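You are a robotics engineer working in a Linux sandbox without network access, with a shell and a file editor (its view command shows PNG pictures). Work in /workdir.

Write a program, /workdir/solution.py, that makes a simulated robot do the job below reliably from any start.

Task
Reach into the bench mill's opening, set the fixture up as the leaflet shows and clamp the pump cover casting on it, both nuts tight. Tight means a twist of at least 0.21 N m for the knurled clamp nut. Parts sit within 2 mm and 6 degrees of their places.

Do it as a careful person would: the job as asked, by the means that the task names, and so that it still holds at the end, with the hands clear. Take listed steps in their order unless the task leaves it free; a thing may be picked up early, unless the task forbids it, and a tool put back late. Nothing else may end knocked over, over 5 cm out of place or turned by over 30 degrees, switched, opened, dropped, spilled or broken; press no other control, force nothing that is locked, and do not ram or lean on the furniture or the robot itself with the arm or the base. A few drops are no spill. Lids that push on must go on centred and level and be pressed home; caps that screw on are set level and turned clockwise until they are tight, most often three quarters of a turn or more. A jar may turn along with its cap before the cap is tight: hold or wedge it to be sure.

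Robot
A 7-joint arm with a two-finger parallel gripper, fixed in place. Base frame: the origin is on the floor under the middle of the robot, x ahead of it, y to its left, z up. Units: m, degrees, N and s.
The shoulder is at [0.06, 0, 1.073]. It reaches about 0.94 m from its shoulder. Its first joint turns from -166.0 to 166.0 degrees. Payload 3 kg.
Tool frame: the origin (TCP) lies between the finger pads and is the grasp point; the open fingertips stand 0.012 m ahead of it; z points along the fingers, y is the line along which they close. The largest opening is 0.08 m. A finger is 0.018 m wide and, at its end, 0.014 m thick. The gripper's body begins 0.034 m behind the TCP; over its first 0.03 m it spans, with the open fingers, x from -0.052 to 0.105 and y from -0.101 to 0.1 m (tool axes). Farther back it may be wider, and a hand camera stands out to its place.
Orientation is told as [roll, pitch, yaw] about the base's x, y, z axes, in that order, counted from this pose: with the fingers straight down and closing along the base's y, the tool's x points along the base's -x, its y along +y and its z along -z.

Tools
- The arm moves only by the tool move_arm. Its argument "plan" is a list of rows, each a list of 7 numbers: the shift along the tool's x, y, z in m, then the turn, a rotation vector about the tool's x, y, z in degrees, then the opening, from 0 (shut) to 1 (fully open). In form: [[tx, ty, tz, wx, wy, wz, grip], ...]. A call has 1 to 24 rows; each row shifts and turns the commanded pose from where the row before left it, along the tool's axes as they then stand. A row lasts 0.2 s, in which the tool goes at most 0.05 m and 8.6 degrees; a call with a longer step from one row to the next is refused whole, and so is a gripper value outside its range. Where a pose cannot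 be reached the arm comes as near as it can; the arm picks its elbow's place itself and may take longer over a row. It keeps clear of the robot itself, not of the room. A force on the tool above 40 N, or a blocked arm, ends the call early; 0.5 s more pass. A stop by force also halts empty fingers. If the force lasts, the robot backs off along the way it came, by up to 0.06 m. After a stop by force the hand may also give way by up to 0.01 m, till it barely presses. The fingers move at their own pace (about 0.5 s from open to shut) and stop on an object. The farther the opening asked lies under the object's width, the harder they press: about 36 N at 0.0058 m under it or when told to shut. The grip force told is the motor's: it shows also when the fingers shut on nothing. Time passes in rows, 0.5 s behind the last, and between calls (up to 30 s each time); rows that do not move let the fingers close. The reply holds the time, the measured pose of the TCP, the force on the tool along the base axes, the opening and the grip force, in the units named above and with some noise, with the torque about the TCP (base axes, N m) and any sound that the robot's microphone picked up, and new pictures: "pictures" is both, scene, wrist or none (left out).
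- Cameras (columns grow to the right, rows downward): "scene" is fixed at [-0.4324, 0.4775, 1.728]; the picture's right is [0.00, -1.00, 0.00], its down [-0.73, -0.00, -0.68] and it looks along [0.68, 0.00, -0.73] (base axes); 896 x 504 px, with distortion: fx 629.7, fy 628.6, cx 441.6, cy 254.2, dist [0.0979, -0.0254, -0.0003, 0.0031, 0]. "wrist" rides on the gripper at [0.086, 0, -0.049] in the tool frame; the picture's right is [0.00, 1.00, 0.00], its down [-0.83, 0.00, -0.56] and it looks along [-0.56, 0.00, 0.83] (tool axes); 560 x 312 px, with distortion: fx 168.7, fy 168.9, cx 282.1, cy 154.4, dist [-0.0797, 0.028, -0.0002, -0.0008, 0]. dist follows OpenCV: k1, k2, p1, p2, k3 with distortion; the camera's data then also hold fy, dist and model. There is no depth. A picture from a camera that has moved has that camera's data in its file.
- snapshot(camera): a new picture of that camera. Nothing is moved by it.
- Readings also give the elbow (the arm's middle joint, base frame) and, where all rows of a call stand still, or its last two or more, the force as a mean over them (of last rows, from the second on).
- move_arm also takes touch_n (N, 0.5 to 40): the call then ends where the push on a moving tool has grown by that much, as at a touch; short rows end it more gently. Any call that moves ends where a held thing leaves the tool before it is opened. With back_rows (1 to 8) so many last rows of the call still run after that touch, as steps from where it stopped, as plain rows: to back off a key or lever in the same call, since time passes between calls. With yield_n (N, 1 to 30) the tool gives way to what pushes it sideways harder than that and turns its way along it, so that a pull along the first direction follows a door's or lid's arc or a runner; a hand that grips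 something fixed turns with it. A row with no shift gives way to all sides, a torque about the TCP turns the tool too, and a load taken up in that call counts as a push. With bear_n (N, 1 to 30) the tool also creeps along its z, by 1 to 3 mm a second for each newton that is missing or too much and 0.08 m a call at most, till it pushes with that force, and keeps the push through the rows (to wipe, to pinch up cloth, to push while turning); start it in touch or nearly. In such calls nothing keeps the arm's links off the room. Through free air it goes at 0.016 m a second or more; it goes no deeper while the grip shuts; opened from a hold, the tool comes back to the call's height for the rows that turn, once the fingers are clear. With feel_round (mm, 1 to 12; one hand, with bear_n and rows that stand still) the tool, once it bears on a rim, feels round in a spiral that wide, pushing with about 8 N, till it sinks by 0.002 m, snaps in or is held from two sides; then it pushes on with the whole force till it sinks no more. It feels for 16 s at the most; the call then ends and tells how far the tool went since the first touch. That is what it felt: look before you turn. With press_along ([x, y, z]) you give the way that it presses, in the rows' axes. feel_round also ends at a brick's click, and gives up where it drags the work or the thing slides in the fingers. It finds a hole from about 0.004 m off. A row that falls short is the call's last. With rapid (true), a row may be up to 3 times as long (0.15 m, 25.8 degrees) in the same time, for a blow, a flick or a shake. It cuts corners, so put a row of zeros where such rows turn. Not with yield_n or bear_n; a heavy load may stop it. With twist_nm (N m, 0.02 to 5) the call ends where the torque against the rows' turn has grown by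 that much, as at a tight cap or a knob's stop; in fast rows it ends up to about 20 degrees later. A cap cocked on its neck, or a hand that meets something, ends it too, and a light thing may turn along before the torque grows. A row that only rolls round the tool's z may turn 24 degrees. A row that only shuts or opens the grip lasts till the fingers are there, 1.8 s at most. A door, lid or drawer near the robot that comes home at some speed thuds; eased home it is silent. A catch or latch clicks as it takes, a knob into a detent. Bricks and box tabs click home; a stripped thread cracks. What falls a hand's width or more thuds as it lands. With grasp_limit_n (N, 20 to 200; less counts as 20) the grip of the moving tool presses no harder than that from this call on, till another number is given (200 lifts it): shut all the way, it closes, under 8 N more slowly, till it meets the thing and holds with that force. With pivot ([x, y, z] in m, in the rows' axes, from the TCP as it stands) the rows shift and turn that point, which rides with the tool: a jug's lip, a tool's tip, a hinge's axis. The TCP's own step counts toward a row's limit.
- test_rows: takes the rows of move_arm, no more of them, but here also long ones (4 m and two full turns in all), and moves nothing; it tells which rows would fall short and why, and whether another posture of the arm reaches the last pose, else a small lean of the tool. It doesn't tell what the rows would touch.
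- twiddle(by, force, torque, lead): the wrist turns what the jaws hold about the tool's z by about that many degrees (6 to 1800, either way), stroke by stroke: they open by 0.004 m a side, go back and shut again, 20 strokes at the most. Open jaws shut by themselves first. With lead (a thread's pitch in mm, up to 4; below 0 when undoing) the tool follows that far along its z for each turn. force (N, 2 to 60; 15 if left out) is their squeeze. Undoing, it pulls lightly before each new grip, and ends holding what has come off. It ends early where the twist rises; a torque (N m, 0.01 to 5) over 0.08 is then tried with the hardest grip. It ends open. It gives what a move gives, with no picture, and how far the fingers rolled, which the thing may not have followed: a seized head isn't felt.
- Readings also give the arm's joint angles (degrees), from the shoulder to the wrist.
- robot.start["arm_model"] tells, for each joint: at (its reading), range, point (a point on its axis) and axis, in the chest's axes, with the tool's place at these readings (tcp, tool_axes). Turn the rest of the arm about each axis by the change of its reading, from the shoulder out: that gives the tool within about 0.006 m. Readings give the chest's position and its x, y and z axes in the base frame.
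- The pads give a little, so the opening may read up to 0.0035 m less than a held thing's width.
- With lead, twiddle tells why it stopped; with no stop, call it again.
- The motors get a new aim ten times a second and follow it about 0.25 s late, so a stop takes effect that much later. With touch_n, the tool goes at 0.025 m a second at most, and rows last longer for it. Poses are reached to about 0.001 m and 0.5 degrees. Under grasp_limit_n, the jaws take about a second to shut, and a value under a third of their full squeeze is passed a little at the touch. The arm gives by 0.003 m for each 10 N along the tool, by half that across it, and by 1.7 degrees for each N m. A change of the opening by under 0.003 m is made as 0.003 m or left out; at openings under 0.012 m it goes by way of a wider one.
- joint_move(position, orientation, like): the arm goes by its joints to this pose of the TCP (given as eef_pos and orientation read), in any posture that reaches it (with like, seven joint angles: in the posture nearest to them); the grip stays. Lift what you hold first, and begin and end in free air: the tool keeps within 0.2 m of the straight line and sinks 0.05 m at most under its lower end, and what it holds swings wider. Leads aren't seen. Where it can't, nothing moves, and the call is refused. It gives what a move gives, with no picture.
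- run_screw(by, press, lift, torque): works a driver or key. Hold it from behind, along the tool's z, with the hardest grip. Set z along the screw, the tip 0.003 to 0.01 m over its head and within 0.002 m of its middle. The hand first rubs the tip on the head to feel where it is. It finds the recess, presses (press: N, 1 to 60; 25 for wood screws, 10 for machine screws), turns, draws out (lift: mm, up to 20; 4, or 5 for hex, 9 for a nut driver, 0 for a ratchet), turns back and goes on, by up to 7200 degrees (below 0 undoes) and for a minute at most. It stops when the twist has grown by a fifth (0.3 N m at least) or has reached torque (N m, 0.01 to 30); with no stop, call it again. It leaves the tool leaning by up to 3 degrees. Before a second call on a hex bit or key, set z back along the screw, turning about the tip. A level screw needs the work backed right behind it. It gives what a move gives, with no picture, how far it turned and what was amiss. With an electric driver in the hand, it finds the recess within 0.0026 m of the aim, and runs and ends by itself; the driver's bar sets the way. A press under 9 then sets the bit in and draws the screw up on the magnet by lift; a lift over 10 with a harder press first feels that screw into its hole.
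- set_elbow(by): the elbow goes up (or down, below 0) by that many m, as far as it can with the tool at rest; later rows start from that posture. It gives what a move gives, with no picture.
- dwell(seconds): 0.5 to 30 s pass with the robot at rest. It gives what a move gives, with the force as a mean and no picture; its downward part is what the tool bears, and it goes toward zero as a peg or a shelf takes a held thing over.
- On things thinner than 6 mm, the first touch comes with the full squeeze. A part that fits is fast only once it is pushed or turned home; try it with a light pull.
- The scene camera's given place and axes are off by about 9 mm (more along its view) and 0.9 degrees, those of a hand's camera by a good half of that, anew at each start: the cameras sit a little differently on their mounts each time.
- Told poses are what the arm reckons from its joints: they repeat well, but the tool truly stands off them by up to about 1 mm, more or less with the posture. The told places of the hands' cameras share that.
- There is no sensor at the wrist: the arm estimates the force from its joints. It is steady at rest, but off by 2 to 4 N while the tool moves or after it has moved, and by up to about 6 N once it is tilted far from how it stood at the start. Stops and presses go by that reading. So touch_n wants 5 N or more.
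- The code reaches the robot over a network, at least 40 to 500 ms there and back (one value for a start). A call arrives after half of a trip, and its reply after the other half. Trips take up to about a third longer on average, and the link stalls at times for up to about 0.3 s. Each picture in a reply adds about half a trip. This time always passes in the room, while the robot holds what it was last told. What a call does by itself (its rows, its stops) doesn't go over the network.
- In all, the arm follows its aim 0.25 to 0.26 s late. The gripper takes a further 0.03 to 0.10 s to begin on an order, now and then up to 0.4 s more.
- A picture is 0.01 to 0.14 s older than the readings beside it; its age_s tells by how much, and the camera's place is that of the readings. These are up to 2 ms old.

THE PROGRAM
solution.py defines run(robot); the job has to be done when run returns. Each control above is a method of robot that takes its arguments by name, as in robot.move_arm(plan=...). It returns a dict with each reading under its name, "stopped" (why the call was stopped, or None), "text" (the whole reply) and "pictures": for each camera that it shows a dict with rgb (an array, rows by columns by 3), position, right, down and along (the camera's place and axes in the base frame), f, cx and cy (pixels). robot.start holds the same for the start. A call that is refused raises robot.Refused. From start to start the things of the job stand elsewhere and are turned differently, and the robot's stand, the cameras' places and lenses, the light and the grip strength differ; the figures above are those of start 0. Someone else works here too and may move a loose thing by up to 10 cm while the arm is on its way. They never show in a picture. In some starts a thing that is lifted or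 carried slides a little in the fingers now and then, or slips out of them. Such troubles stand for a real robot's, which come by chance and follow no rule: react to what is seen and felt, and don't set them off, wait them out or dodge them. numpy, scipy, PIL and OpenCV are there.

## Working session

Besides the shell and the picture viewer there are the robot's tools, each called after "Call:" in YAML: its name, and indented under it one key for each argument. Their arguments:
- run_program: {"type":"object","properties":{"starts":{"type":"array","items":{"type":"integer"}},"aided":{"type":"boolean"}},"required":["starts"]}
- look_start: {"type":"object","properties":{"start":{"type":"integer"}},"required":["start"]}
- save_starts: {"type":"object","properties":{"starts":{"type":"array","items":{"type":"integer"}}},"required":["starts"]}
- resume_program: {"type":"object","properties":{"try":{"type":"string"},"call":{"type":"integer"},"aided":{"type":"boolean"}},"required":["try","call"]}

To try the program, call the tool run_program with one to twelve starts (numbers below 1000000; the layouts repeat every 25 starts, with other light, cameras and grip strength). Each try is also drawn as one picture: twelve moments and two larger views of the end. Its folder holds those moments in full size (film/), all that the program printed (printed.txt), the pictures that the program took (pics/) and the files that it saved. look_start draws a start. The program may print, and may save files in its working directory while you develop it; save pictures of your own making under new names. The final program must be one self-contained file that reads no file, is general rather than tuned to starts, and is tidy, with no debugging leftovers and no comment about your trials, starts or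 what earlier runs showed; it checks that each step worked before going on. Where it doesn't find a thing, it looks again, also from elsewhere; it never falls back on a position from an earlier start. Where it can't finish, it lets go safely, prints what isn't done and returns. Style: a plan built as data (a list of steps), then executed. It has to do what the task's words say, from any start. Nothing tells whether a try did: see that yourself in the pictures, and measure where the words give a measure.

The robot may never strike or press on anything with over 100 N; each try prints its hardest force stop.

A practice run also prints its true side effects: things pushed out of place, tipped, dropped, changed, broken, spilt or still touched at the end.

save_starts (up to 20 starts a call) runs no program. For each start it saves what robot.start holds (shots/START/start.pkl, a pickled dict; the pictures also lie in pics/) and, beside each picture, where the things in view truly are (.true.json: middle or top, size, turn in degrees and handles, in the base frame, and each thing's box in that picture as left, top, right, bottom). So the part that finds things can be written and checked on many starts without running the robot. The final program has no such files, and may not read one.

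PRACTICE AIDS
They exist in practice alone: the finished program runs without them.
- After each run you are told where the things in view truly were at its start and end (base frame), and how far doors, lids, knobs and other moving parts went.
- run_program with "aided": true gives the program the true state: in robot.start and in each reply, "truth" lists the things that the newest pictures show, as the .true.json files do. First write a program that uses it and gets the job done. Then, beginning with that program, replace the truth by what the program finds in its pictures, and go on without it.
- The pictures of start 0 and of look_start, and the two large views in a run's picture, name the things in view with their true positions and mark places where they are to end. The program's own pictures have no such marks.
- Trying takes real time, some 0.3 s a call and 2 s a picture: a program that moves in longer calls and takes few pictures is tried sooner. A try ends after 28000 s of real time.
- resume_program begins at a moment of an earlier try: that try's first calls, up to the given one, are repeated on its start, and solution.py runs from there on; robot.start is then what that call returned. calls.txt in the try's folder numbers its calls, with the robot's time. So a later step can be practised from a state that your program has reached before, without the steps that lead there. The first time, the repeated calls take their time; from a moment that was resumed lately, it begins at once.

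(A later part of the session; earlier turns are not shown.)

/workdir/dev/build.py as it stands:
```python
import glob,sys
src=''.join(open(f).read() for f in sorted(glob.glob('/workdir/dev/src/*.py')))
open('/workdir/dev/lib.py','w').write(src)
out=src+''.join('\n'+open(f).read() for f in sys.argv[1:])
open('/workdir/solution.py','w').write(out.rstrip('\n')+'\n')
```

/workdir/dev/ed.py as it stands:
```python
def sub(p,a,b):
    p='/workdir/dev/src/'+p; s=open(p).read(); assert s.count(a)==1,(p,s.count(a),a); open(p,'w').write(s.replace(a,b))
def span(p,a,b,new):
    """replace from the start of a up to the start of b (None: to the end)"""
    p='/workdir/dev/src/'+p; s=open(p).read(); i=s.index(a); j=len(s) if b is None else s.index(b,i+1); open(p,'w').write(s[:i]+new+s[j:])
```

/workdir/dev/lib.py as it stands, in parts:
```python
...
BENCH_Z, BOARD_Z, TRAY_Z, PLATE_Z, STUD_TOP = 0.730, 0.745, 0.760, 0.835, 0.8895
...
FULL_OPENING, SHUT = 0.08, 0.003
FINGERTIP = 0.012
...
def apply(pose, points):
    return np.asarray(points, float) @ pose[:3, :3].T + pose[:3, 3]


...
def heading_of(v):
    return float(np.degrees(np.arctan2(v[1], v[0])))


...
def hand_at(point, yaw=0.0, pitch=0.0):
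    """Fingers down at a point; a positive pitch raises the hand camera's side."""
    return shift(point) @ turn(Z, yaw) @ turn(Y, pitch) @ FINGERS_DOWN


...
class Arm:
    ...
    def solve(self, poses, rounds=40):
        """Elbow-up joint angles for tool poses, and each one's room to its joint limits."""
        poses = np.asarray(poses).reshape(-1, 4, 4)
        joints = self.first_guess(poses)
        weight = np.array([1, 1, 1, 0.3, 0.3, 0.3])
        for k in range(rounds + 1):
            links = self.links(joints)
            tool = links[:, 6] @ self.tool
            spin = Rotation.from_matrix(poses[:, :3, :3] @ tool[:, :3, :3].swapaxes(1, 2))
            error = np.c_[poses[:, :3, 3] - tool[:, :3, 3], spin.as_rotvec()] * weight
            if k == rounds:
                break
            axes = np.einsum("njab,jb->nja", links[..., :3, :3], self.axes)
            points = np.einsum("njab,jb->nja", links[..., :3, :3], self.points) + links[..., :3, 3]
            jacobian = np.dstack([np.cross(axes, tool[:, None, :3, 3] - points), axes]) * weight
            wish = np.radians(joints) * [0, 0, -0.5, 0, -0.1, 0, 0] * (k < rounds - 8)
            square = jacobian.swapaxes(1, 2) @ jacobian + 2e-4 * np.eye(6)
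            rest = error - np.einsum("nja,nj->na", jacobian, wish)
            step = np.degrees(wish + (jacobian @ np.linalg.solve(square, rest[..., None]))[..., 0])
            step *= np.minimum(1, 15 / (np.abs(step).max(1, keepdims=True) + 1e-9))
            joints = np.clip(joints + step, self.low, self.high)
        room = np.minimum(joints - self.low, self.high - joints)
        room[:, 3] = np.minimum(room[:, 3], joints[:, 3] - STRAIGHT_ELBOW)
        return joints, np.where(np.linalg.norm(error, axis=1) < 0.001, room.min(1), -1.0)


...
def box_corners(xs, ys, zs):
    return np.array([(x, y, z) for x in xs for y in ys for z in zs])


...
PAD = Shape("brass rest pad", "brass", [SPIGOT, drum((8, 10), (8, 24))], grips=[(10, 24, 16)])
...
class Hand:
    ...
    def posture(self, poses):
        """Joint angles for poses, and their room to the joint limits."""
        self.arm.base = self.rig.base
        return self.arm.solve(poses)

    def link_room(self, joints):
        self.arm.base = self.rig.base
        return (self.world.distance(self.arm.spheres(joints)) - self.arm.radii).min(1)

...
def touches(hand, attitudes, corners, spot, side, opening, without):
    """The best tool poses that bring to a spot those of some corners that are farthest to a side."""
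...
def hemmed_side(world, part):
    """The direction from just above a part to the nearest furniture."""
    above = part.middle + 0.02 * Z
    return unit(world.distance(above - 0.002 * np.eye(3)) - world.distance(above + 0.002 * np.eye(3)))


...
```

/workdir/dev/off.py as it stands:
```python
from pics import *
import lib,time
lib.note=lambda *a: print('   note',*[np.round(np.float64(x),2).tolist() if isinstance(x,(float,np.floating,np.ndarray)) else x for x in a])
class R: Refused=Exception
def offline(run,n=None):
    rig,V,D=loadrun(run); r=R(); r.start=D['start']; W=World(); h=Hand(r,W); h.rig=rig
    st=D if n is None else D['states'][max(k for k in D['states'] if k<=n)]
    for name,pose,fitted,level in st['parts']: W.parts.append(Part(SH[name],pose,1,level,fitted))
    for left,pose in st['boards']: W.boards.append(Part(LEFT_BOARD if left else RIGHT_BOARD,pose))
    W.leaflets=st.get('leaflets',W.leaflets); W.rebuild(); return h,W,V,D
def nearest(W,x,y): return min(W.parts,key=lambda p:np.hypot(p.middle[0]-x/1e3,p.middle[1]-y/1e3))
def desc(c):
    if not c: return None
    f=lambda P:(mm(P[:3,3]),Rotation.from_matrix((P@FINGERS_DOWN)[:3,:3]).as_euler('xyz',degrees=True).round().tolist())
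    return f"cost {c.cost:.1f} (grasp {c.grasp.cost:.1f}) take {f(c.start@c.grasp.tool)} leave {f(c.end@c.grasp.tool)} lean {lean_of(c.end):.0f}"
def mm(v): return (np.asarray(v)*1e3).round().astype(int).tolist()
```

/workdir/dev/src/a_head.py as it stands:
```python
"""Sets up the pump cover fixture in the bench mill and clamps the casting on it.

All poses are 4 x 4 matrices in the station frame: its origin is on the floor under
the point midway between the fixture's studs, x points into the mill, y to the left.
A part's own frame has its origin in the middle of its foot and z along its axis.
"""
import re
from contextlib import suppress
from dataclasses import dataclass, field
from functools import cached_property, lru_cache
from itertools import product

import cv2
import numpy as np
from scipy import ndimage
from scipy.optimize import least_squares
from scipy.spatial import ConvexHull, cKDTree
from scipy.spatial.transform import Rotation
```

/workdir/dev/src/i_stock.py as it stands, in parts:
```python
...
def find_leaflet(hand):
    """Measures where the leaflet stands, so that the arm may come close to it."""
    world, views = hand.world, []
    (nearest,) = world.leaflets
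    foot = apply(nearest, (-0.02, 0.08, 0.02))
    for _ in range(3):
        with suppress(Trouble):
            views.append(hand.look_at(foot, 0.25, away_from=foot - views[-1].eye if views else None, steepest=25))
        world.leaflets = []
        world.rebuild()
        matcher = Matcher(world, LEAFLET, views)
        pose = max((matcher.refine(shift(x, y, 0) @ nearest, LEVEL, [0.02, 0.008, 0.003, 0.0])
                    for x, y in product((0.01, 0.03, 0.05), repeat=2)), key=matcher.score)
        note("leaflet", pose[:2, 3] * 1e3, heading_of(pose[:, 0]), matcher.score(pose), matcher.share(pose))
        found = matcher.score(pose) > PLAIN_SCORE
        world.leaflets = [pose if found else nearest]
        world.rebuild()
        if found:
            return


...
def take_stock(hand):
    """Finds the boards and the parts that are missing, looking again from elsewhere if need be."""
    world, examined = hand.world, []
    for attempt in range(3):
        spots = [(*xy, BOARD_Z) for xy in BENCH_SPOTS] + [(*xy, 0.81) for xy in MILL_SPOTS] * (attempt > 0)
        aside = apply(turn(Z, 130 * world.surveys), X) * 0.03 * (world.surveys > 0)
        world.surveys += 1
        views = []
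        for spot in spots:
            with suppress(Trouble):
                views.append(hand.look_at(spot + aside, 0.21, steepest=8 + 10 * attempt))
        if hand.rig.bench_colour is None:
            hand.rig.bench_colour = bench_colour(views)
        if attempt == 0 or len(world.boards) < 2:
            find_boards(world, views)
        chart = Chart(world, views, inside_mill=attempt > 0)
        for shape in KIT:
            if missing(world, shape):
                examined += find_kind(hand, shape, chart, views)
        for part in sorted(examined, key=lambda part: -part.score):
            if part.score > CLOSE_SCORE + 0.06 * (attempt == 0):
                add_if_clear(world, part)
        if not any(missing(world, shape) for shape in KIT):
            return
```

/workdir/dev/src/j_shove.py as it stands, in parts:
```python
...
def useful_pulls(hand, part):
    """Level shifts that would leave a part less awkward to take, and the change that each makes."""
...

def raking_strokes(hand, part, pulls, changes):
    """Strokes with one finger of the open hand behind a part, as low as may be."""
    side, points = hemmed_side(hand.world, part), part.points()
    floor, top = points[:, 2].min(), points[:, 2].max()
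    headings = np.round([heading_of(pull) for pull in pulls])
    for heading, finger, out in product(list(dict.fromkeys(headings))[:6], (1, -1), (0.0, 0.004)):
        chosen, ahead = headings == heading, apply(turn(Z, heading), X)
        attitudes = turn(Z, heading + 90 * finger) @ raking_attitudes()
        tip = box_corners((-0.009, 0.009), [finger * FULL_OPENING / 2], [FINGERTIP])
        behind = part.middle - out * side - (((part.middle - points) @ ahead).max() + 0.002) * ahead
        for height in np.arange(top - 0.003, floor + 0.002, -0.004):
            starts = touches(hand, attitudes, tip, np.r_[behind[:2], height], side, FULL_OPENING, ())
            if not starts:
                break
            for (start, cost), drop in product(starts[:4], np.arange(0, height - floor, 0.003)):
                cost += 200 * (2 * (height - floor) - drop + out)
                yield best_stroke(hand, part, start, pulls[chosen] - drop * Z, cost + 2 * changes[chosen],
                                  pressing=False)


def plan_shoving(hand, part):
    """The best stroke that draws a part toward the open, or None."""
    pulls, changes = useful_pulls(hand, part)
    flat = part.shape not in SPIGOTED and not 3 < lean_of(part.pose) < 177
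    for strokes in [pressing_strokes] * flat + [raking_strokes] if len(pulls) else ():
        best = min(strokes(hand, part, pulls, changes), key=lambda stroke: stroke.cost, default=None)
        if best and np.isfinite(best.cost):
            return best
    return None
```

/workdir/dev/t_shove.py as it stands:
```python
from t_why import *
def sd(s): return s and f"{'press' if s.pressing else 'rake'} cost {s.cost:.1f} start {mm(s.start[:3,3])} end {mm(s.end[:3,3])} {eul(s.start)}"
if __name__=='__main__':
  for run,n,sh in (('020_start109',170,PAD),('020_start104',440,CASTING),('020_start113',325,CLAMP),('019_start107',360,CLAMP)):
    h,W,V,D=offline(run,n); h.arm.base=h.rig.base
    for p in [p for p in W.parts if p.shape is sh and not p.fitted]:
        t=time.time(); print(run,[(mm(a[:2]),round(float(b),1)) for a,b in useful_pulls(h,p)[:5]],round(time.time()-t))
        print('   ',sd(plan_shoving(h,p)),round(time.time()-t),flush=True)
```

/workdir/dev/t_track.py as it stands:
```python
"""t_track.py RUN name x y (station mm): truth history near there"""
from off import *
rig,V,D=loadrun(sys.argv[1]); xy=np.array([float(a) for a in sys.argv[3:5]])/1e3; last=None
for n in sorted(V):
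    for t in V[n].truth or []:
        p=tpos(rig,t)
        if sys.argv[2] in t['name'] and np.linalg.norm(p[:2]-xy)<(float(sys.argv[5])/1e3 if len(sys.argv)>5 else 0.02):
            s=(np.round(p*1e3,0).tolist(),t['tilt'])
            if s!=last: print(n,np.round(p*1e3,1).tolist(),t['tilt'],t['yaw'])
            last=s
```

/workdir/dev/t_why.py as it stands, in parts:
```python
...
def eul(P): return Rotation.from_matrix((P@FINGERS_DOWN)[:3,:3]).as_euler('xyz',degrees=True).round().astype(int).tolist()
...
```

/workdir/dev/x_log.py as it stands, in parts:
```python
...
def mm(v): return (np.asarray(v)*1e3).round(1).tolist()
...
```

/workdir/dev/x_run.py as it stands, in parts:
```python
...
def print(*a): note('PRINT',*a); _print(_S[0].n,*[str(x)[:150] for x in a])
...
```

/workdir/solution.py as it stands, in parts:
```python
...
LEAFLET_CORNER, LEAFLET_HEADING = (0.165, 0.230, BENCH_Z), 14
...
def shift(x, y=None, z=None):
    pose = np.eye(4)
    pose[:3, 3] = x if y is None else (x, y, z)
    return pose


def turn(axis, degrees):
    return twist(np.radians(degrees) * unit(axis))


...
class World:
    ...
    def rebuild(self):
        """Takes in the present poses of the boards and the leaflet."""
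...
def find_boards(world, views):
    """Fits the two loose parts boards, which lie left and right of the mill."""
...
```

Call:
run_program:
  starts: [109,116,118,119,120,124]
  aided: true

```text
start 109: the program crashed; ended at 20 s after 15 calls; force stops 0; side effects: none; picture: runs/024_start109/film.png
truly, at the start (base frame, m): brass rest pad middle [0.054, 0.721, 0.742], turned 147.0 degrees; brass rest pad middle [0.361, 0.72, 0.742], turned -26.0 degrees; brass rest pad middle [0.245, 0.399, 0.742], turned 107.0 degrees; locating pin middle [0.171, 0.506, 0.75], turned -164.0 degrees; heel post middle [0.108, 0.512, 0.75], turned -141.0 degrees; strap clamp middle [0.465, 0.178, 0.736], turned 64.0 degrees; thick washer middle [0.087, 0.638, 0.755], turned 45.0 degrees; locating pin middle [0.276, 0.359, 0.75], turned -141.0 degrees; heel post middle [0.284, 0.431, 0.75], turned -69.0 degrees; strap clamp middle [0.687, 0.169, 0.748], turned -36.0 degrees; thick washer middle [0.13, 0.596, 0.755], turned 45.0 degrees; pump cover casting middle [0.714, 0.278, 0.745], turned -45.0 degrees; knurled clamp nut middle [0.544, 0.104, 0.743], turned 135.0 degrees
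truly, at the end (base frame, m): brass rest pad middle [0.054, 0.721, 0.742], turned 147.0 degrees; brass rest pad middle [0.361, 0.72, 0.742], turned -26.0 degrees; brass rest pad middle [0.245, 0.399, 0.742], turned 107.0 degrees; locating pin middle [0.171, 0.506, 0.75], turned -164.0 degrees; heel post middle [0.108, 0.512, 0.75], turned -141.0 degrees; strap clamp middle [0.465, 0.178, 0.736], turned 64.0 degrees; thick washer middle [0.087, 0.638, 0.755], turned 45.0 degrees; locating pin middle [0.276, 0.359, 0.75], turned -141.0 degrees; heel post middle [0.284, 0.431, 0.75], turned -69.0 degrees; thick washer middle [0.13, 0.596, 0.755], turned 45.0 degrees; pump cover casting middle [0.714, 0.278, 0.745], turned -45.0 degrees; knurled clamp nut middle [0.544, 0.104, 0.743], turned 135.0 degrees; parts board middle [0.168, 0.677, 0.743], turned -45.0 degrees; leaflet middle [0.238, 1.032, 0.863], turned -29.0 degrees
Traceback (most recent call last):
  File "solution.py", line 2241, in run
    try: _run(S)
         ~~~~^^^
  File "solution.py", line 2167, in run
    find_leaflet(hand)
    ~~~~~~~~~~~~^^^^^^
  File "solution.py", line 1372, in find_leaflet
    pose = max((matcher.refine(shift(x, y, 0) @ nearest, LEVEL, [0.02, 0.008, 0.003, 0.0])
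  File "solution.py", line 1372, in <genexpr>
    pose = max((matcher.refine(shift(x, y, 0) @ nearest, LEVEL, [0.02, 0.008, 0.003, 0.0])
                ~~~~~~~~~~~~~~^^^^^^^^^^^^^^^^^^^^^^^^^^^^^^^^^^^^^^^^^^^^^^^^^^^^^^^^^^^^
  File "solution.py", line 871, in refine
    outlines = self.outlines(pose, search)
  File "solution.py", line 836, in outlines
    outlines = [Outline(self.shape, pose, view, blockers, search)
                ~~~~~~~^^^^^^^^^^^^^^^^^^^^^^^^^^^^^^^^^^^^^^^^^^
  File "solution.py", line 806, in __init__
    inner_ink, outer_ink = (read(view.inks[shape.colour], lines + way * across[:, None])
    ^^^^^^^^^^^^^^^^^^^^
  File "solution.py", line 806, in <genexpr>
    inner_ink, outer_ink = (read(view.inks[shape.colour], lines + way * across[:, None])
                                 ^^^^^^^^^
  File "solution.py", line 521, in inks
    colour = np.log(cv2.GaussianBlur(self.rgb, (0, 0), 0.8) + 12) - self.rig.bench_colour
             ~~~~~~~~~~~~~~~~~~~~~~~~~~~~~~~~~~~~~~~~~~~~~~~~~~~~~^~~~~~~~~~~~~~~~~~~~~~~
TypeError: unsupported operand type(s) for -: 'float' and 'NoneType'

start 116: the program crashed; ended at 20 s after 15 calls; force stops 0; side effects: none; picture: runs/024_start116/film.png
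truly, at the start (base frame, m): brass rest pad middle [0.276, 0.613, 0.747], turned -30.0 degrees; brass rest pad middle [0.108, 0.66, 0.747], turned 2.0 degrees; brass rest pad middle [0.146, 0.738, 0.742], turned 135.0 degrees; locating pin middle [-0.002, 0.599, 0.75], turned -120.0 degrees; heel post middle [0.233, 0.549, 0.75], turned -145.0 degrees; thick washer middle [0.052, 0.532, 0.755], turned 45.0 degrees; locating pin middle [0.065, 0.677, 0.75], turned 164.0 degrees; heel post middle [0.056, 0.725, 0.75], turned 60.0 degrees; strap clamp middle [0.375, 0.156, 0.736], turned -92.0 degrees; thick washer middle [0.094, 0.49, 0.755], turned 45.0 degrees; pump cover casting middle [0.705, 0.176, 0.745], turned -138.0 degrees; knurled clamp nut middle [0.541, 0.136, 0.754], turned 96.0 degrees; knurled clamp nut middle [0.63, 0.005, 0.739], turned 157.0 degrees
truly, at the end (base frame, m): brass rest pad middle [0.276, 0.613, 0.747], turned -30.0 degrees; brass rest pad middle [0.108, 0.66, 0.747], turned 2.0 degrees; brass rest pad middle [0.146, 0.738, 0.742], turned 135.0 degrees; locating pin middle [-0.002, 0.599, 0.75], turned -120.0 degrees; heel post middle [0.233, 0.549, 0.75], turned -145.0 degrees; thick washer middle [0.052, 0.532, 0.755], turned 45.0 degrees; locating pin middle [0.065, 0.677, 0.75], turned 164.0 degrees; heel post middle [0.056, 0.725, 0.75], turned 60.0 degrees; strap clamp middle [0.375, 0.156, 0.736], turned -92.0 degrees; thick washer middle [0.094, 0.49, 0.755], turned 45.0 degrees; pump cover casting middle [0.705, 0.176, 0.745], turned -138.0 degrees; knurled clamp nut middle [0.541, 0.136, 0.754], turned 96.0 degrees; parts board middle [0.133, 0.571, 0.743], turned -45.0 degrees; leaflet middle [0.248, 0.899, 0.863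], turned -29.0 degrees
Traceback (most recent call last):
  File "solution.py", line 2241, in run
    try: _run(S)
         ~~~~^^^
  File "solution.py", line 2167, in run
    find_leaflet(hand)
    ~~~~~~~~~~~~^^^^^^
  File "solution.py", line 1372, in find_leaflet
    pose = max((matcher.refine(shift(x, y, 0) @ nearest, LEVEL, [0.02, 0.008, 0.003, 0.0])
  File "solution.py", line 1372, in <genexpr>
    pose = max((matcher.refine(shift(x, y, 0) @ nearest, LEVEL, [0.02, 0.008, 0.003, 0.0])
                ~~~~~~~~~~~~~~^^^^^^^^^^^^^^^^^^^^^^^^^^^^^^^^^^^^^^^^^^^^^^^^^^^^^^^^^^^^
  File "solution.py", line 871, in refine
    outlines = self.outlines(pose, search)
  File "solution.py", line 836, in outlines
    outlines = [Outline(self.shape, pose, view, blockers, search)
                ~~~~~~~^^^^^^^^^^^^^^^^^^^^^^^^^^^^^^^^^^^^^^^^^^
  File "solution.py", line 806, in __init__
    inner_ink, outer_ink = (read(view.inks[shape.colour], lines + way * across[:, None])
    ^^^^^^^^^^^^^^^^^^^^
  File "solution.py", line 806, in <genexpr>
    inner_ink, outer_ink = (read(view.inks[shape.colour], lines + way * across[:, None])
                                 ^^^^^^^^^
  File "solution.py", line 521, in inks
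    colour = np.log(cv2.GaussianBlur(self.rgb, (0, 0), 0.8) + 12) - self.rig.bench_colour
             ~~~~~~~~~~~~~~~~~~~~~~~~~~~~~~~~~~~~~~~~~~~~~~~~~~~~~^~~~~~~~~~~~~~~~~~~~~~~
TypeError: unsupported operand type(s) for -: 'float' and 'NoneType'

start 118: the program crashed; ended at 23 s after 15 calls; force stops 0; side effects: none; picture: runs/024_start118/film.png
truly, at the start (base frame, m): brass rest pad middle [0.018, 0.549, 0.742], turned -179.0 degrees; brass rest pad middle [0.19, 0.384, 0.742], turned 57.0 degrees; brass rest pad middle [0.147, 0.741, 0.742], turned -111.0 degrees; locating pin middle [0.176, 0.438, 0.75], turned -98.0 degrees; heel post middle [0.253, 0.344, 0.75], turned -161.0 degrees; strap clamp middle [0.588, -0.031, 0.736], turned -49.0 degrees; thick washer middle [0.087, 0.568, 0.755], turned 45.0 degrees; locating pin middle [0.304, 0.616, 0.75], turned 92.0 degrees; heel post middle [0.15, 0.792, 0.75], turned -65.0 degrees; thick washer middle [0.129, 0.525, 0.755], turned 45.0 degrees; pump cover casting middle [0.729, 0.283, 0.745], turned -22.0 degrees; knurled clamp nut middle [0.604, 0.021, 0.744], turned -60.0 degrees; knurled clamp nut middle [0.67, 0.177, 0.739], turned -108.0 degrees
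truly, at the end (base frame, m): brass rest pad middle [0.018, 0.549, 0.742], turned -179.0 degrees; brass rest pad middle [0.19, 0.384, 0.742], turned 57.0 degrees; brass rest pad middle [0.147, 0.741, 0.742], turned -111.0 degrees; locating pin middle [0.176, 0.438, 0.75], turned -98.0 degrees; heel post middle [0.253, 0.344, 0.75], turned -161.0 degrees; strap clamp middle [0.588, -0.031, 0.736], turned -49.0 degrees; thick washer middle [0.087, 0.568, 0.755], turned 45.0 degrees; locating pin middle [0.304, 0.616, 0.75], turned 92.0 degrees; heel post middle [0.15, 0.792, 0.75], turned -65.0 degrees; thick washer middle [0.129, 0.525, 0.755], turned 45.0 degrees; knurled clamp nut middle [0.604, 0.021, 0.744], turned -60.0 degrees; knurled clamp nut middle [0.67, 0.177, 0.739], turned -108.0 degrees; leaflet middle [0.281, 0.924, 0.863], turned -34.0 degrees; parts board middle [0.168, 0.607, 0.743], turned -45.0 degrees
Traceback (most recent call last):
  File "solution.py", line 2241, in run
    try: _run(S)
         ~~~~^^^
  File "solution.py", line 2167, in run
    find_leaflet(hand)
    ~~~~~~~~~~~~^^^^^^
  File "solution.py", line 1372, in find_leaflet
    pose = max((matcher.refine(shift(x, y, 0) @ nearest, LEVEL, [0.02, 0.008, 0.003, 0.0])
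  File "solution.py", line 1372, in <genexpr>
    pose = max((matcher.refine(shift(x, y, 0) @ nearest, LEVEL, [0.02, 0.008, 0.003, 0.0])
                ~~~~~~~~~~~~~~^^^^^^^^^^^^^^^^^^^^^^^^^^^^^^^^^^^^^^^^^^^^^^^^^^^^^^^^^^^^
  File "solution.py", line 871, in refine
    outlines = self.outlines(pose, search)
  File "solution.py", line 836, in outlines
    outlines = [Outline(self.shape, pose, view, blockers, search)
                ~~~~~~~^^^^^^^^^^^^^^^^^^^^^^^^^^^^^^^^^^^^^^^^^^
  File "solution.py", line 806, in __init__
    inner_ink, outer_ink = (read(view.inks[shape.colour], lines + way * across[:, None])
    ^^^^^^^^^^^^^^^^^^^^
  File "solution.py", line 806, in <genexpr>
    inner_ink, outer_ink = (read(view.inks[shape.colour], lines + way * across[:, None])
                                 ^^^^^^^^^
  File "solution.py", line 521, in inks
    colour = np.log(cv2.GaussianBlur(self.rgb, (0, 0), 0.8) + 12) - self.rig.bench_colour
             ~~~~~~~~~~~~~~~~~~~~~~~~~~~~~~~~~~~~~~~~~~~~~~~~~~~~~^~~~~~~~~~~~~~~~~~~~~~~
TypeError: unsupported operand type(s) for -: 'float' and 'NoneType'

start 119: the program crashed; ended at 17 s after 12 calls; force stops 0; side effects: none; picture: runs/024_start119/film.png
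truly, at the start (base frame, m): brass rest pad middle [0.07, 0.765, 0.742], turned 47.0 degrees; brass rest pad middle [0.018, 0.715, 0.742], turned -5.0 degrees; brass rest pad middle [0.175, 0.496, 0.742], turned 8.0 degrees; locating pin middle [0.017, 0.597, 0.75], turned 95.0 degrees; heel post middle [0.058, 0.718, 0.739], turned 43.0 degrees; strap clamp middle [0.448, 0.204, 0.736], turned 109.0 degrees; thick washer middle [0.089, 0.631, 0.755], turned 42.0 degrees; locating pin middle [0.169, 0.817, 0.75], turned -177.0 degrees; heel post middle [0.239, 0.468, 0.75], turned 166.0 degrees; strap clamp middle [0.597, 0.182, 0.751], turned 46.0 degrees; thick washer middle [0.129, 0.587, 0.755], turned 42.0 degrees; pump cover casting middle [0.747, 0.34, 0.745], turned 111.0 degrees; knurled clamp nut middle [0.638, 0.101, 0.739], turned 168.0 degrees; knurled clamp nut middle [0.713, 0.133, 0.739], turned -81.0 degrees
truly, at the end (base frame, m): brass rest pad middle [0.07, 0.765, 0.742], turned 47.0 degrees; brass rest pad middle [0.018, 0.715, 0.742], turned -5.0 degrees; brass rest pad middle [0.175, 0.496, 0.742], turned 8.0 degrees; locating pin middle [0.017, 0.597, 0.75], turned 95.0 degrees; heel post middle [0.058, 0.718, 0.739], turned 43.0 degrees; strap clamp middle [0.448, 0.204, 0.736], turned 109.0 degrees; thick washer middle [0.089, 0.631, 0.755], turned 42.0 degrees; locating pin middle [0.169, 0.817, 0.75], turned -177.0 degrees; heel post middle [0.239, 0.468, 0.75], turned 166.0 degrees; strap clamp middle [0.597, 0.182, 0.751], turned 46.0 degrees; thick washer middle [0.129, 0.587, 0.755], turned 42.0 degrees; pump cover casting middle [0.747, 0.34, 0.745], turned 111.0 degrees; knurled clamp nut middle [0.638, 0.101, 0.739],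 turned 168.0 degrees; knurled clamp nut middle [0.713, 0.133, 0.739], turned -81.0 degrees; parts board middle [0.172, 0.666, 0.743], turned -48.0 degrees; leaflet middle [0.284, 0.989, 0.863], turned -35.0 degrees
Traceback (most recent call last):
  File "solution.py", line 2241, in run
    try: _run(S)
         ~~~~^^^
  File "solution.py", line 2167, in run
    find_leaflet(hand)
    ~~~~~~~~~~~~^^^^^^
  File "solution.py", line 1372, in find_leaflet
    pose = max((matcher.refine(shift(x, y, 0) @ nearest, LEVEL, [0.02, 0.008, 0.003, 0.0])
  File "solution.py", line 1372, in <genexpr>
    pose = max((matcher.refine(shift(x, y, 0) @ nearest, LEVEL, [0.02, 0.008, 0.003, 0.0])
                ~~~~~~~~~~~~~~^^^^^^^^^^^^^^^^^^^^^^^^^^^^^^^^^^^^^^^^^^^^^^^^^^^^^^^^^^^^
  File "solution.py", line 871, in refine
    outlines = self.outlines(pose, search)
  File "solution.py", line 836, in outlines
    outlines = [Outline(self.shape, pose, view, blockers, search)
                ~~~~~~~^^^^^^^^^^^^^^^^^^^^^^^^^^^^^^^^^^^^^^^^^^
  File "solution.py", line 806, in __init__
    inner_ink, outer_ink = (read(view.inks[shape.colour], lines + way * across[:, None])
    ^^^^^^^^^^^^^^^^^^^^
  File "solution.py", line 806, in <genexpr>
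    inner_ink, outer_ink = (read(view.inks[shape.colour], lines + way * across[:, None])
                                 ^^^^^^^^^
  File "solution.py", line 521, in inks
    colour = np.log(cv2.GaussianBlur(self.rgb, (0, 0), 0.8) + 12) - self.rig.bench_colour
             ~~~~~~~~~~~~~~~~~~~~~~~~~~~~~~~~~~~~~~~~~~~~~~~~~~~~~^~~~~~~~~~~~~~~~~~~~~~~
TypeError: unsupported operand type(s) for -: 'float' and 'NoneType'

start 120: the program crashed; ended at 22 s after 15 calls; force stops 0; side effects: none; picture: runs/024_start120/film.png
truly, at the start (base frame, m): brass rest pad middle [0.164, 0.376, 0.742], turned -80.0 degrees; brass rest pad middle [-0.001, 0.515, 0.742], turned 140.0 degrees; brass rest pad middle [0.183, 0.341, 0.742], turned 149.0 degrees; locating pin middle [0.046, 0.579, 0.75], turned -52.0 degrees; heel post middle [0.373, 0.627, 0.75], turned -105.0 degrees; strap clamp middle [0.742, 0.05, 0.736], turned -39.0 degrees; thick washer middle [0.087, 0.497, 0.755], turned 45.0 degrees; locating pin middle [0.004, 0.471, 0.737], turned 133.0 degrees; heel post middle [0.329, 0.592, 0.75], turned 110.0 degrees; strap clamp middle [0.465, 0.025, 0.736], turned -37.0 degrees; thick washer middle [0.129, 0.455, 0.755], turned 45.0 degrees; pump cover casting middle [0.714, 0.222, 0.745], turned 50.0 degrees; knurled clamp nut middle [0.322, 0.155, 0.739], turned 15.0 degrees; knurled clamp nut middle [0.765, 0.143, 0.739], turned -128.0 degrees
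truly, at the end (base frame, m): brass rest pad middle [0.164, 0.376, 0.742], turned -80.0 degrees; brass rest pad middle [-0.001, 0.515, 0.742], turned 140.0 degrees; brass rest pad middle [0.183, 0.341, 0.742], turned 149.0 degrees; locating pin middle [0.046, 0.579, 0.75], turned -52.0 degrees; heel post middle [0.373, 0.627, 0.75], turned -105.0 degrees; thick washer middle [0.087, 0.497, 0.755], turned 45.0 degrees; locating pin middle [0.004, 0.471, 0.737], turned 133.0 degrees; heel post middle [0.329, 0.592, 0.75], turned 110.0 degrees; thick washer middle [0.129, 0.455, 0.755], turned 45.0 degrees; knurled clamp nut middle [0.322, 0.155, 0.739], turned 15.0 degrees; parts board middle [0.168, 0.536, 0.743], turned -45.0 degrees; leaflet middle [0.259, 0.905, 0.863], turned -32.0 degrees
Traceback (most recent call last):
  File "solution.py", line 2241, in run
    try: _run(S)
         ~~~~^^^
  File "solution.py", line 2167, in run
    find_leaflet(hand)
    ~~~~~~~~~~~~^^^^^^
  File "solution.py", line 1372, in find_leaflet
    pose = max((matcher.refine(shift(x, y, 0) @ nearest, LEVEL, [0.02, 0.008, 0.003, 0.0])
  File "solution.py", line 1372, in <genexpr>
    pose = max((matcher.refine(shift(x, y, 0) @ nearest, LEVEL, [0.02, 0.008, 0.003, 0.0])
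                ~~~~~~~~~~~~~~^^^^^^^^^^^^^^^^^^^^^^^^^^^^^^^^^^^^^^^^^^^^^^^^^^^^^^^^^^^^
  File "solution.py", line 871, in refine
    outlines = self.outlines(pose, search)
  File "solution.py", line 836, in outlines
    outlines = [Outline(self.shape, pose, view, blockers, search)
                ~~~~~~~^^^^^^^^^^^^^^^^^^^^^^^^^^^^^^^^^^^^^^^^^^
  File "solution.py", line 806, in __init__
    inner_ink, outer_ink = (read(view.inks[shape.colour], lines + way * across[:, None])
    ^^^^^^^^^^^^^^^^^^^^
  File "solution.py", line 806, in <genexpr>
    inner_ink, outer_ink = (read(view.inks[shape.colour], lines + way * across[:, None])
                                 ^^^^^^^^^
  File "solution.py", line 521, in inks
    colour = np.log(cv2.GaussianBlur(self.rgb, (0, 0), 0.8) + 12) - self.rig.bench_colour
             ~~~~~~~~~~~~~~~~~~~~~~~~~~~~~~~~~~~~~~~~~~~~~~~~~~~~~^~~~~~~~~~~~~~~~~~~~~~~
TypeError: unsupported operand type(s) for -: 'float' and 'NoneType'

start 124: the program crashed; ended at 21 s after 15 calls; force stops 0; side effects: none; picture: runs/024_start124/film.png
truly, at the start (base frame, m): brass rest pad middle [0.407, 0.34, 0.742], turned -44.0 degrees; brass rest pad middle [0.793, 0.272, 0.742], turned -38.0 degrees; brass rest pad middle [0.517, 0.507, 0.742], turned 176.0 degrees; locating pin middle [0.39, 0.488, 0.75], turned -127.0 degrees; heel post middle [0.583, 0.278, 0.755], turned -13.0 degrees; strap clamp middle [0.48, -0.255, 0.751], turned 106.0 degrees; thick washer middle [0.463, 0.39, 0.755], turned 0.0 degrees; locating pin middle [0.401, 0.105, 0.75], turned -64.0 degrees; heel post middle [0.43, 0.199, 0.75], turned 174.0 degrees; strap clamp middle [0.552, -0.34, 0.751], turned 128.0 degrees; thick washer middle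 [0.463, 0.33, 0.755], turned 0.0 degrees; pump cover casting middle [0.707, -0.34, 0.745], turned 63.0 degrees; knurled clamp nut middle [0.396, -0.308, 0.739], turned -101.0 degrees; knurled clamp nut middle [0.436, -0.173, 0.739], turned 172.0 degrees; parts board middle [0.548, 0.36, 0.743], turned -90.0 degrees
truly, at the end (base frame, m): brass rest pad middle [0.793, 0.272, 0.742], turned -38.0 degrees; brass rest pad middle [0.517, 0.507, 0.742], turned 176.0 degrees; locating pin middle [0.39, 0.488, 0.75], turned -127.0 degrees; heel post middle [0.583, 0.278, 0.755], turned -13.0 degrees; strap clamp middle [0.48, -0.255, 0.751], turned 106.0 degrees; thick washer middle [0.463, 0.39, 0.755], turned 0.0 degrees; strap clamp middle [0.552, -0.34, 0.751], turned 128.0 degrees; pump cover casting middle [0.707, -0.34, 0.745], turned 63.0 degrees; knurled clamp nut middle [0.396, -0.308, 0.739], turned -101.0 degrees; knurled clamp nut middle [0.436, -0.173, 0.739], turned 172.0 degrees; parts board middle [0.548, 0.36, 0.743], turned -90.0 degrees; leaflet middle [0.869, 0.535, 0.863], turned -72.0 degrees
Traceback (most recent call last):
  File "solution.py", line 2241, in run
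    try: _run(S)
         ~~~~^^^
  File "solution.py", line 2167, in run
    find_leaflet(hand)
    ~~~~~~~~~~~~^^^^^^
  File "solution.py", line 1372, in find_leaflet
    pose = max((matcher.refine(shift(x, y, 0) @ nearest, LEVEL, [0.02, 0.008, 0.003, 0.0])
  File "solution.py", line 1372, in <genexpr>
    pose = max((matcher.refine(shift(x, y, 0) @ nearest, LEVEL, [0.02, 0.008, 0.003, 0.0])
                ~~~~~~~~~~~~~~^^^^^^^^^^^^^^^^^^^^^^^^^^^^^^^^^^^^^^^^^^^^^^^^^^^^^^^^^^^^
  File "solution.py", line 871, in refine
    outlines = self.outlines(pose, search)
  File "solution.py", line 836, in outlines
    outlines = [Outline(self.shape, pose, view, blockers, search)
                ~~~~~~~^^^^^^^^^^^^^^^^^^^^^^^^^^^^^^^^^^^^^^^^^^
  File "solution.py", line 806, in __init__
    inner_ink, outer_ink = (read(view.inks[shape.colour], lines + way * across[:, None])
    ^^^^^^^^^^^^^^^^^^^^
  File "solution.py", line 806, in <genexpr>
    inner_ink, outer_ink = (read(view.inks[shape.colour], lines + way * across[:, None])
                                 ^^^^^^^^^
  File "solution.py", line 521, in inks
    colour = np.log(cv2.GaussianBlur(self.rgb, (0, 0), 0.8) + 12) - self.rig.bench_colour
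             ~~~~~~~~~~~~~~~~~~~~~~~~~~~~~~~~~~~~~~~~~~~~~~~~~~~~~^~~~~~~~~~~~~~~~~~~~~~~
TypeError: unsupported operand type(s) for -: 'float' and 'NoneType'
```

```bash
cd /workdir/dev; rm -rf ../runs/024_*; python - <<'EOF'
from ed import *
sub('l_job.py','''        find_leaflet(hand)
''','')
sub('i_stock.py','''            find_boards(world, views)
''','''            find_boards(world, views)
        if attempt == 0:
            find_leaflet(hand)
''')
sub('i_stock.py','''    (nearest,) = world.leaflets
''','''    nearest = shift(LEAFLET_CORNER) @ turn(Z, LEAFLET_HEADING)
    world.leaflets = [nearest]
    world.rebuild()
''')
EOF
python build.py x_log.py x_run.py; python -m pyflakes ../solution.py 2>&1 | head
```

```text
python3.13: No module named pyflakes
```

Call:
run_program:
  starts: [124]
  aided: true

```text
start 124: the program ran to its end; ended at 722 s after 379 calls; force stops 0; side effects: none; picture: runs/025_start124/film.png
truly, at the start (base frame, m): brass rest pad middle [0.407, 0.34, 0.742], turned -44.0 degrees; brass rest pad middle [0.793, 0.272, 0.742], turned -38.0 degrees; brass rest pad middle [0.517, 0.507, 0.742], turned 176.0 degrees; locating pin middle [0.39, 0.488, 0.75], turned -127.0 degrees; heel post middle [0.583, 0.278, 0.755], turned -13.0 degrees; strap clamp middle [0.48, -0.255, 0.751], turned 106.0 degrees; thick washer middle [0.463, 0.39, 0.755], turned 0.0 degrees; locating pin middle [0.401, 0.105, 0.75], turned -64.0 degrees; heel post middle [0.43, 0.199, 0.75], turned 174.0 degrees; strap clamp middle [0.552, -0.34, 0.751], turned 128.0 degrees; thick washer middle [0.463, 0.33, 0.755], turned 0.0 degrees; pump cover casting middle [0.707, -0.34, 0.745], turned 63.0 degrees; knurled clamp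 nut middle [0.396, -0.308, 0.739], turned -101.0 degrees; knurled clamp nut middle [0.436, -0.173, 0.739], turned 172.0 degrees; parts board middle [0.548, 0.36, 0.743], turned -90.0 degrees
truly, at the end (base frame, m): brass rest pad middle [0.626, -0.011, 0.837], turned 27.0 degrees; brass rest pad middle [0.626, 0.091, 0.837], turned -96.0 degrees; locating pin middle [0.39, 0.488, 0.75], turned -127.0 degrees; heel post middle [0.583, 0.278, 0.755], turned -13.0 degrees; strap clamp middle [0.48, -0.255, 0.751], turned 106.0 degrees; thick washer middle [0.463, 0.39, 0.755], turned 0.0 degrees; locating pin middle [0.401, 0.105, 0.75], turned -64.0 degrees; heel post middle [0.43, 0.199, 0.75], turned 174.0 degrees; strap clamp middle [0.552, -0.34, 0.751], turned 128.0 degrees; thick washer middle [0.463, 0.33, 0.755], turned 0.0 degrees; pump cover casting middle [0.707, -0.34, 0.745], turned 63.0 degrees; knurled clamp nut middle [0.396, -0.308, 0.739], turned -101.0 degrees; knurled clamp nut middle [0.436, -0.173, 0.739], turned 172.0 degrees; parts board middle [0.493, -0.275, 0.737], turned -90.0 degrees; parts board middle [0.548, 0.36, 0.743], turned -90.0 degrees
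148 front rest pad: the brass rest pad is no longer where it was
211 front rest pad: the brass rest pad is no longer where it was
275 front rest pad: the brass rest pad is no longer where it was
322 front rest pad: no way was found to take the brass rest pad
375 front rest pad: no way was found to take the brass rest pad
375 Stopped: no way was found to take the brass rest pad. Not done: front rest pad, left locating pin, right locating pin, left heel post, right heel post
```

```bash
cd /workdir/dev; ./lg 025_start124 0 400 200 | grep "#" | cut -c1-150; ./lg 025_start124 126 148; python t_track.py 025_start124 pad 164 233 120 | tail -20
```

```text
   # leaflet [220.35,263.99] 18.5 0.56 0.45
   # stock casting[82,-379]/0/0.59 clamp[-144,-295]/0/0.55 clamp[-71,-380]/0/0.62 nut[-228,-349]/0/0.70 nut[-188,-214]/0/0.71 post[-197,158]/0/0.55 po
   # STEP left rest pad cpu 31.35
   # plan brass rest pad [163.92,234.42,742.0] 0.0 0.6 None
   # plan brass rest pad [-112.93,466.68,742.0] 0.0 0.71 0.92
   # last 1.0 0.66 1.59
   # hold brass rest pad 0.62 [0.41,0.07,0.06,0.19] -0.23
   # truehold [1.14,0.4,0.2] tilt 0 believed 0.22 
   # seat brass rest pad 0.62 [-0.94,0.21,0.0] 0.0 False
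   # STEP right rest pad cpu 36.52
   # plan brass rest pad [164.23,232.66,742.0] 0.0 0.52 None
   # plan brass rest pad [-221.28,298.55,742.0] 0.0 0.69 1.37
   # last 1.0 0.61 0.45
   # hold brass rest pad 0.62 [0.43,0.42,0.07,0.13] 0.75
   # truehold [1.8,0.85,0.58] tilt 0 believed 0.46 
   # seat brass rest pad 0.6 [-0.1,0.16,0.0] 0.0 False
   # STEP front rest pad cpu 43.86
   # plan brass rest pad [164.48,233.39,742.0] 0.0 0.84 None
   # tidy None None None None False 11.24
   # PRINT front rest pad: the brass rest pad is no longer where it was
   # leaflet [221.58,264.1] 18.48 0.56 0.45
   # stock casting[82,-379]/0/0.59 clamp[-144,-295]/0/0.55 clamp[-71,-380]/0/0.62 nut[-228,-349]/0/0.70 nut[-188,-214]/0/0.71 post[-197,158]/0/0.55 po
   # plan brass rest pad [159.9,229.81,742.0] 0.0 0.79 None
   # tidy None None None None False 10.95
   # PRINT front rest pad: the brass rest pad is no longer where it was
   # leaflet [220.21,264.5] 18.39 0.55 0.45
   # stock casting[82,-379]/0/0.59 clamp[-144,-295]/0/0.55 clamp[-71,-380]/0/0.62 nut[-228,-349]/0/0.70 nut[-188,-214]/0/0.71 post[-197,158]/0/0.55 po
   # plan brass rest pad [152.07,226.16,742.0] 0.0 0.68 None
   # tidy None None None None False 11.63
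   # PRINT front rest pad: the brass rest pad is no longer where it was
   # leaflet [216.9,266.3] 18.48 0.52 0.36
   # stock casting[82,-379]/0/0.59 clamp[-144,-295]/0/0.55 clamp[-71,-380]/0/0.62 nut[-228,-349]/0/0.70 nut[-188,-214]/0/0.71 post[-197,158]/0/0.55 po
   # plan brass rest pad [143.91,221.69,742.0] 0.0 0.76 None
   # tidy None None None None None None
   # PRINT front rest pad: no way was found to take the brass rest pad
   # leaflet [220.4,264.16] 18.37 0.57 0.45
   # stock casting[82,-380]/0/0.62 clamp[-71,-381]/0/0.59 clamp[-144,-296]/0/0.54 nut[-188,-215]/0/0.70 nut[-227,-349]/0/0.73 post[-197,158]/0/0.57 po
   # plan brass rest pad [144.24,221.36,742.0] 0.0 0.61 None
   # tidy None None None None None None
   # PRINT front rest pad: no way was found to take the brass rest pad
   # PRINT Stopped: no way was found to take the brass rest pad. Not done: front rest pad,left locating pin,right locating pin,left heel post,right he
126 J p=[74.8,311.1,980.0] o=[-0.2,34.0,120.2] F=[3.3,-0.9,0.4] gap=27.7 
127 J p=[144.7,276.5,797.4] o=[-0.1,33.8,119.9] F=[2.7,-0.3,0.1] gap=27.7 
129 J p=[123.1,314.0,788.8] o=[-0.1,33.8,119.9] F=[2.6,-0.9,1.4] gap=27.7 
   # plan brass rest pad [164.48,233.39,742.0] 0.0 0.84 None
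   # tidy None None None None False 11.24
131 {plan: 1} p=[122.9,314.6,789.8] o=[-0.2,33.8,119.9] F=[3.0,1.2,0.4] gap=80.2 
132 J p=[122.9,314.6,809.1] o=[-0.1,33.8,119.9] F=[2.1,-0.4,-0.2] gap=80.2 
133 J p=[-100.0,284.4,846.5] o=[0.2,-0.3,0.2] F=[2.1,0.6,0.7] gap=80.2 
134 J p=[137.2,254.4,822.7] o=[-6.0,-24.2,-75.0] F=[2.2,-0.9,-2.1] gap=80.2 
135 J p=[137.6,254.8,803.2] o=[-5.9,-24.1,-75.0] F=[2.7,0.0,-1.6] gap=80.2 
136 {plan: 3,touch_n: 10} p=[137.2,242.9,802.5] o=[-6.0,-24.1,-75.0] F=[2.9,-0.2,-0.8] gap=80.2 
137 {plan: 1,touch_n: 8} p=[135.4,242.4,782.8] o=[-6.0,-24.1,-75.0] F=[2.4,0.1,-0.6] gap=80.2 
138 {plan: 9,touch_n: 7} p=[133.3,241.0,758.3] o=[-6.0,-24.1,-75.0] F=[2.9,-0.7,-0.4] gap=80.2 
139 {plan: 13,touch_n: 15} p=[82.7,242.0,752.3] o=[-6.0,-24.1,-75.0] F=[2.1,0.0,0.0] gap=80.2 
140 {plan: 5} p=[87.5,242.5,796.9] o=[-6.0,-24.0,-75.0] F=[2.5,0.2,0.3] gap=80.2 
141 {plan: 1} p=[87.6,242.5,796.9] o=[-6.0,-24.0,-75.0] F=[2.6,0.3,0.3] gap=39.9 
142 {plan: 9} p=[86.8,242.9,916.9] o=[-6.0,-24.0,-75.0] F=[2.3,-0.3,0.5] gap=39.9 
143 J p=[17.8,276.9,936.7] o=[-6.0,-24.0,-75.0] F=[2.7,0.7,-1.6] gap=39.9 
144 J p=[40.1,316.6,817.3] o=[-0.1,33.8,99.8] F=[3.2,0.0,1.3] gap=39.9 
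145 J p=[110.4,281.3,796.6] o=[0.1,33.8,99.9] F=[2.8,-0.3,-0.4] gap=39.9 
147 J p=[69.3,322.1,807.6] o=[-0.2,34.1,120.0] F=[4.6,0.6,0.5] gap=39.9 
   # PRINT front rest pad: the brass rest pad is no longer where it was
2 [165.5, 231.5, 742.0] 0 -38.0
146 [160.6, 228.5, 742.0] 0 -31.0
209 [152.6, 224.4, 742.0] 0 -18.0
273 [144.6, 220.4, 742.0] 0 -8.0
```

```bash
cd /workdir/dev; python - <<'EOF'
from ed import *
sub('j_shove.py','''def raking_strokes(hand, part, pulls, changes):
    """Strokes with one finger of the open hand behind a part, as low as may be."""''','''def raking_strokes(hand, part, pulls, changes, overlap):
    """Strokes with one finger of the open hand behind a part, reaching past its middle by an overlap."""''')
sub('j_shove.py','''    for heading, finger, out in product(list(dict.fromkeys(headings))[:6], (1, -1), (0.0, 0.004)):''','''    for heading, finger in product(list(dict.fromkeys(headings))[:6], (1, -1)):''')
sub('j_shove.py','behind = part.middle - out * side - ','behind = part.middle + overlap * side - ')
sub('j_shove.py','cost += 200 * (2 * (height - floor) - drop + out)','cost += 200 * (2 * (height - floor) - drop)')
sub('j_shove.py','''    for strokes in [pressing_strokes] * flat + [raking_strokes] if len(pulls) else ():
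''','''    rakes = [partial(raking_strokes, overlap=overlap) for overlap in (0.008, 0.004, 0.0, -0.004)]
    for strokes in [pressing_strokes] * flat + rakes if len(pulls) else ():
''')
sub('a_head.py','import cached_property, lru_cache','import cached_property, lru_cache, partial')
EOF
python build.py x_log.py x_run.py; cat > t_g2.py <<'EOF'
from t_shove import *
h,W,V,D=offline('025_start124',130); h.arm.base=h.rig.base
p=[q for q in W.parts if not q.fitted and q.shape is PAD][0]
for xy in ((0.1645,0.2330),(0.144,0.221)):
  p.pose=shift(*xy,BENCH_Z)
  pulls,ch=useful_pulls(h,p); print(list(dict.fromkeys(np.round([heading_of(q) for q in pulls]).tolist())))
  for o in (0.008,0.004,0,-0.004):
    t=time.time(); S=[s for s in raking_strokes(h,p,pulls,ch,o) if np.isfinite(s.cost)]; print(o,len(S),sd(min(S,key=lambda s:s.cost,default=None)),round(time.time()-t),flush=True)
EOF
python t_g2.py
```

```text
[124.0, 135.0, 158.0, 146.0, -169.0, 180.0, 169.0, 101.0, 112.0, -158.0, -146.0, -135.0]
0.008 0 None 3
0.004 7 rake cost 25.1 start [133, 234, 756] end [108, 234, 750] [-6, -30, -75] 10
0 25 rake cost 12.8 start [133, 238, 753] end [108, 238, 753] [-6, -28, -75] 20
-0.004 42 rake cost 10.4 start [133, 241, 754] end [83, 241, 751] [-6, -24, -75] 26
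[124.0, 146.0, 180.0, 112.0, 169.0, 135.0, 101.0, 158.0, -169.0]
0.008 0 None 3
0.004 0 None 3
0 0 None 7
-0.004 0 None 11
```

```bash
cd /workdir/dev; cat > t_g3.py <<'EOF'
from t_shove import *
import lib
h,W,V,D=offline('025_start124',130); h.arm.base=h.rig.base
p=[q for q in W.parts if not q.fitted and q.shape is PAD][0]
p.pose=shift(0.1645,0.2330,BENCH_Z)
A=np.array([hand_at((0, 0, 0), yaw, pitch) @ turn(X, roll) for yaw, pitch, roll in product((0,), range(-50, 51, 2), range(-27, 28, 3))])
side=hemmed_side(W,p)
for heading in (-169,180,169,158,146):
  ahead=apply(turn(Z,heading),X)
  for finger in (1,-1):
    tip = box_corners((-0.009, 0.009), [finger * FULL_OPENING / 2], [FINGERTIP])
    for o in (0.004,0.0):
      for z in (0.751,0.745,0.739):
        b=p.middle+o*side-0.01*ahead
        S=touches(h,turn(Z,heading+90*finger)@A,tip,np.r_[b[:2],z],side,FULL_OPENING,())
        if S: print(heading,finger,o,z,len(S),mm(S[0][0][:3,3]),eul(S[0][0]),round(S[0][1],1))
EOF
python t_g3.py
```

```text
-169 1 0.004 0.751 4 [133, 237, 760] [-3, -26, -79] 8.6
-169 1 0.004 0.745 4 [133, 237, 754] [-3, -26, -79] 8.3
-169 1 0.004 0.739 1 [133, 237, 748] [-3, -26, -79] 8.7
-169 1 0.0 0.751 5 [134, 242, 763] [-6, -22, -79] 4.4
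-169 1 0.0 0.745 5 [134, 242, 757] [-6, -22, -79] 4.6
-169 1 0.0 0.739 1 [133, 241, 748] [-3, -24, -79] 5.4
-169 -1 0.004 0.745 2 [132, 237, 750] [0, 34, 101] 9.7
-169 -1 0.0 0.751 3 [132, 239, 749] [-6, 50, 101] 7.7
-169 -1 0.0 0.745 2 [132, 241, 750] [0, 34, 101] 5.1
```

```bash
cd /workdir/dev; python - <<'EOF'
from ed import *
sub('d_arm.py','''            wish = np.radians(joints) * [0, 0, -0.5, 0, -0.1, 0, 0] * (k < rounds - 8)
''','''            cramped = joints - np.clip(joints, self.low + 15, self.high - 15)
            wish = -np.radians(joints * [0, 0, 0.5, 0, 0.1, 0, 0] + GAIN * cramped) * (k < rounds - 8)
''')
EOF
python build.py x_log.py x_run.py; cat > t_f3.py <<'EOF'
from t_shove import *
import lib
rng=np.random.default_rng(0)
P=np.array([hand_at((rng.uniform(-.24,.1),rng.uniform(-.45,.45),rng.uniform(.75,.9)),rng.uniform(0,360),rng.uniform(-55,55))@turn(X,rng.uniform(-20,20)) for _ in range(3000)])
for run in ('022_start109','022_start124'):
  h,W,V,D=offline(run,100); h.arm.base=h.rig.base
  for g in (0,1,2,3,5):
    lib.GAIN=g; j,l=h.posture(P); ok=l>2; print(run,g,ok.mean().round(3),(l>6).mean().round(3),np.histogram(np.abs(j[ok,2]),[0,1,5,10,20,40,90,180])[0])
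    if run.endswith('124'):
      j,l=h.posture([hand_at((0.133,0.237,0.754),yaw,-26) for yaw in range(-80,-131,-10)]); print('    ',l.round(),j[:,2].round(),(h.link_room(j)*1e3).round())
EOF
python t_f3.py
```

```text
022_start109 0 0.769 0.747 [ 391 1241  510  149   15    0    0]
022_start109 1 0.795 0.766 [ 384 1248  529  189   32    3    0]
022_start109 2 0.812 0.784 [ 384 1207  548  226   59   12    0]
022_start109 3 0.823 0.794 [ 375 1202  533  238   91   29    0]
022_start109 5 0.834 0.815 [ 367 1184  534  235  131   51    0]
022_start124 0 0.827 0.798 [ 528 1355  477  105   16    0    0]
     [ 0. -1. -1. -1. -1. -1.] [-5. 16.  5. -4. -6. -6.] [13. 15. 15. 12.  5. -5.]
022_start124 1 0.851 0.818 [ 512 1364  494  147   30    5    0]
     [ 3. -1. -1. -1. -1. -1.] [-12.  20.   8.  -1.  -4.  -5.] [16. 14. 14. 12.  5. -5.]
022_start124 2 0.868 0.838 [ 495 1342  511  177   60   20    0]
     [ 5. -1. -1. -1. -1. -1.] [-17.  23.  10.   1.  -2.  -4.] [18. 13. 12. 11.  4. -5.]
022_start124 3 0.885 0.851 [ 494 1325  514  184  104   33    0]
     [ 6. -1. -1. -1. -1. -1.] [-21.  26.  12.   3.  -1.  -2.] [19. 13. 11. 11.  4. -5.]
022_start124 5 0.9 0.872 [ 503 1293  506  195  139   63    0]
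     [ 8. -1. -1. -1. -1. -1.] [-26.  31.  17.   7.   3.  -0.] [22. 12. 10. 10.  3. -6.]
```

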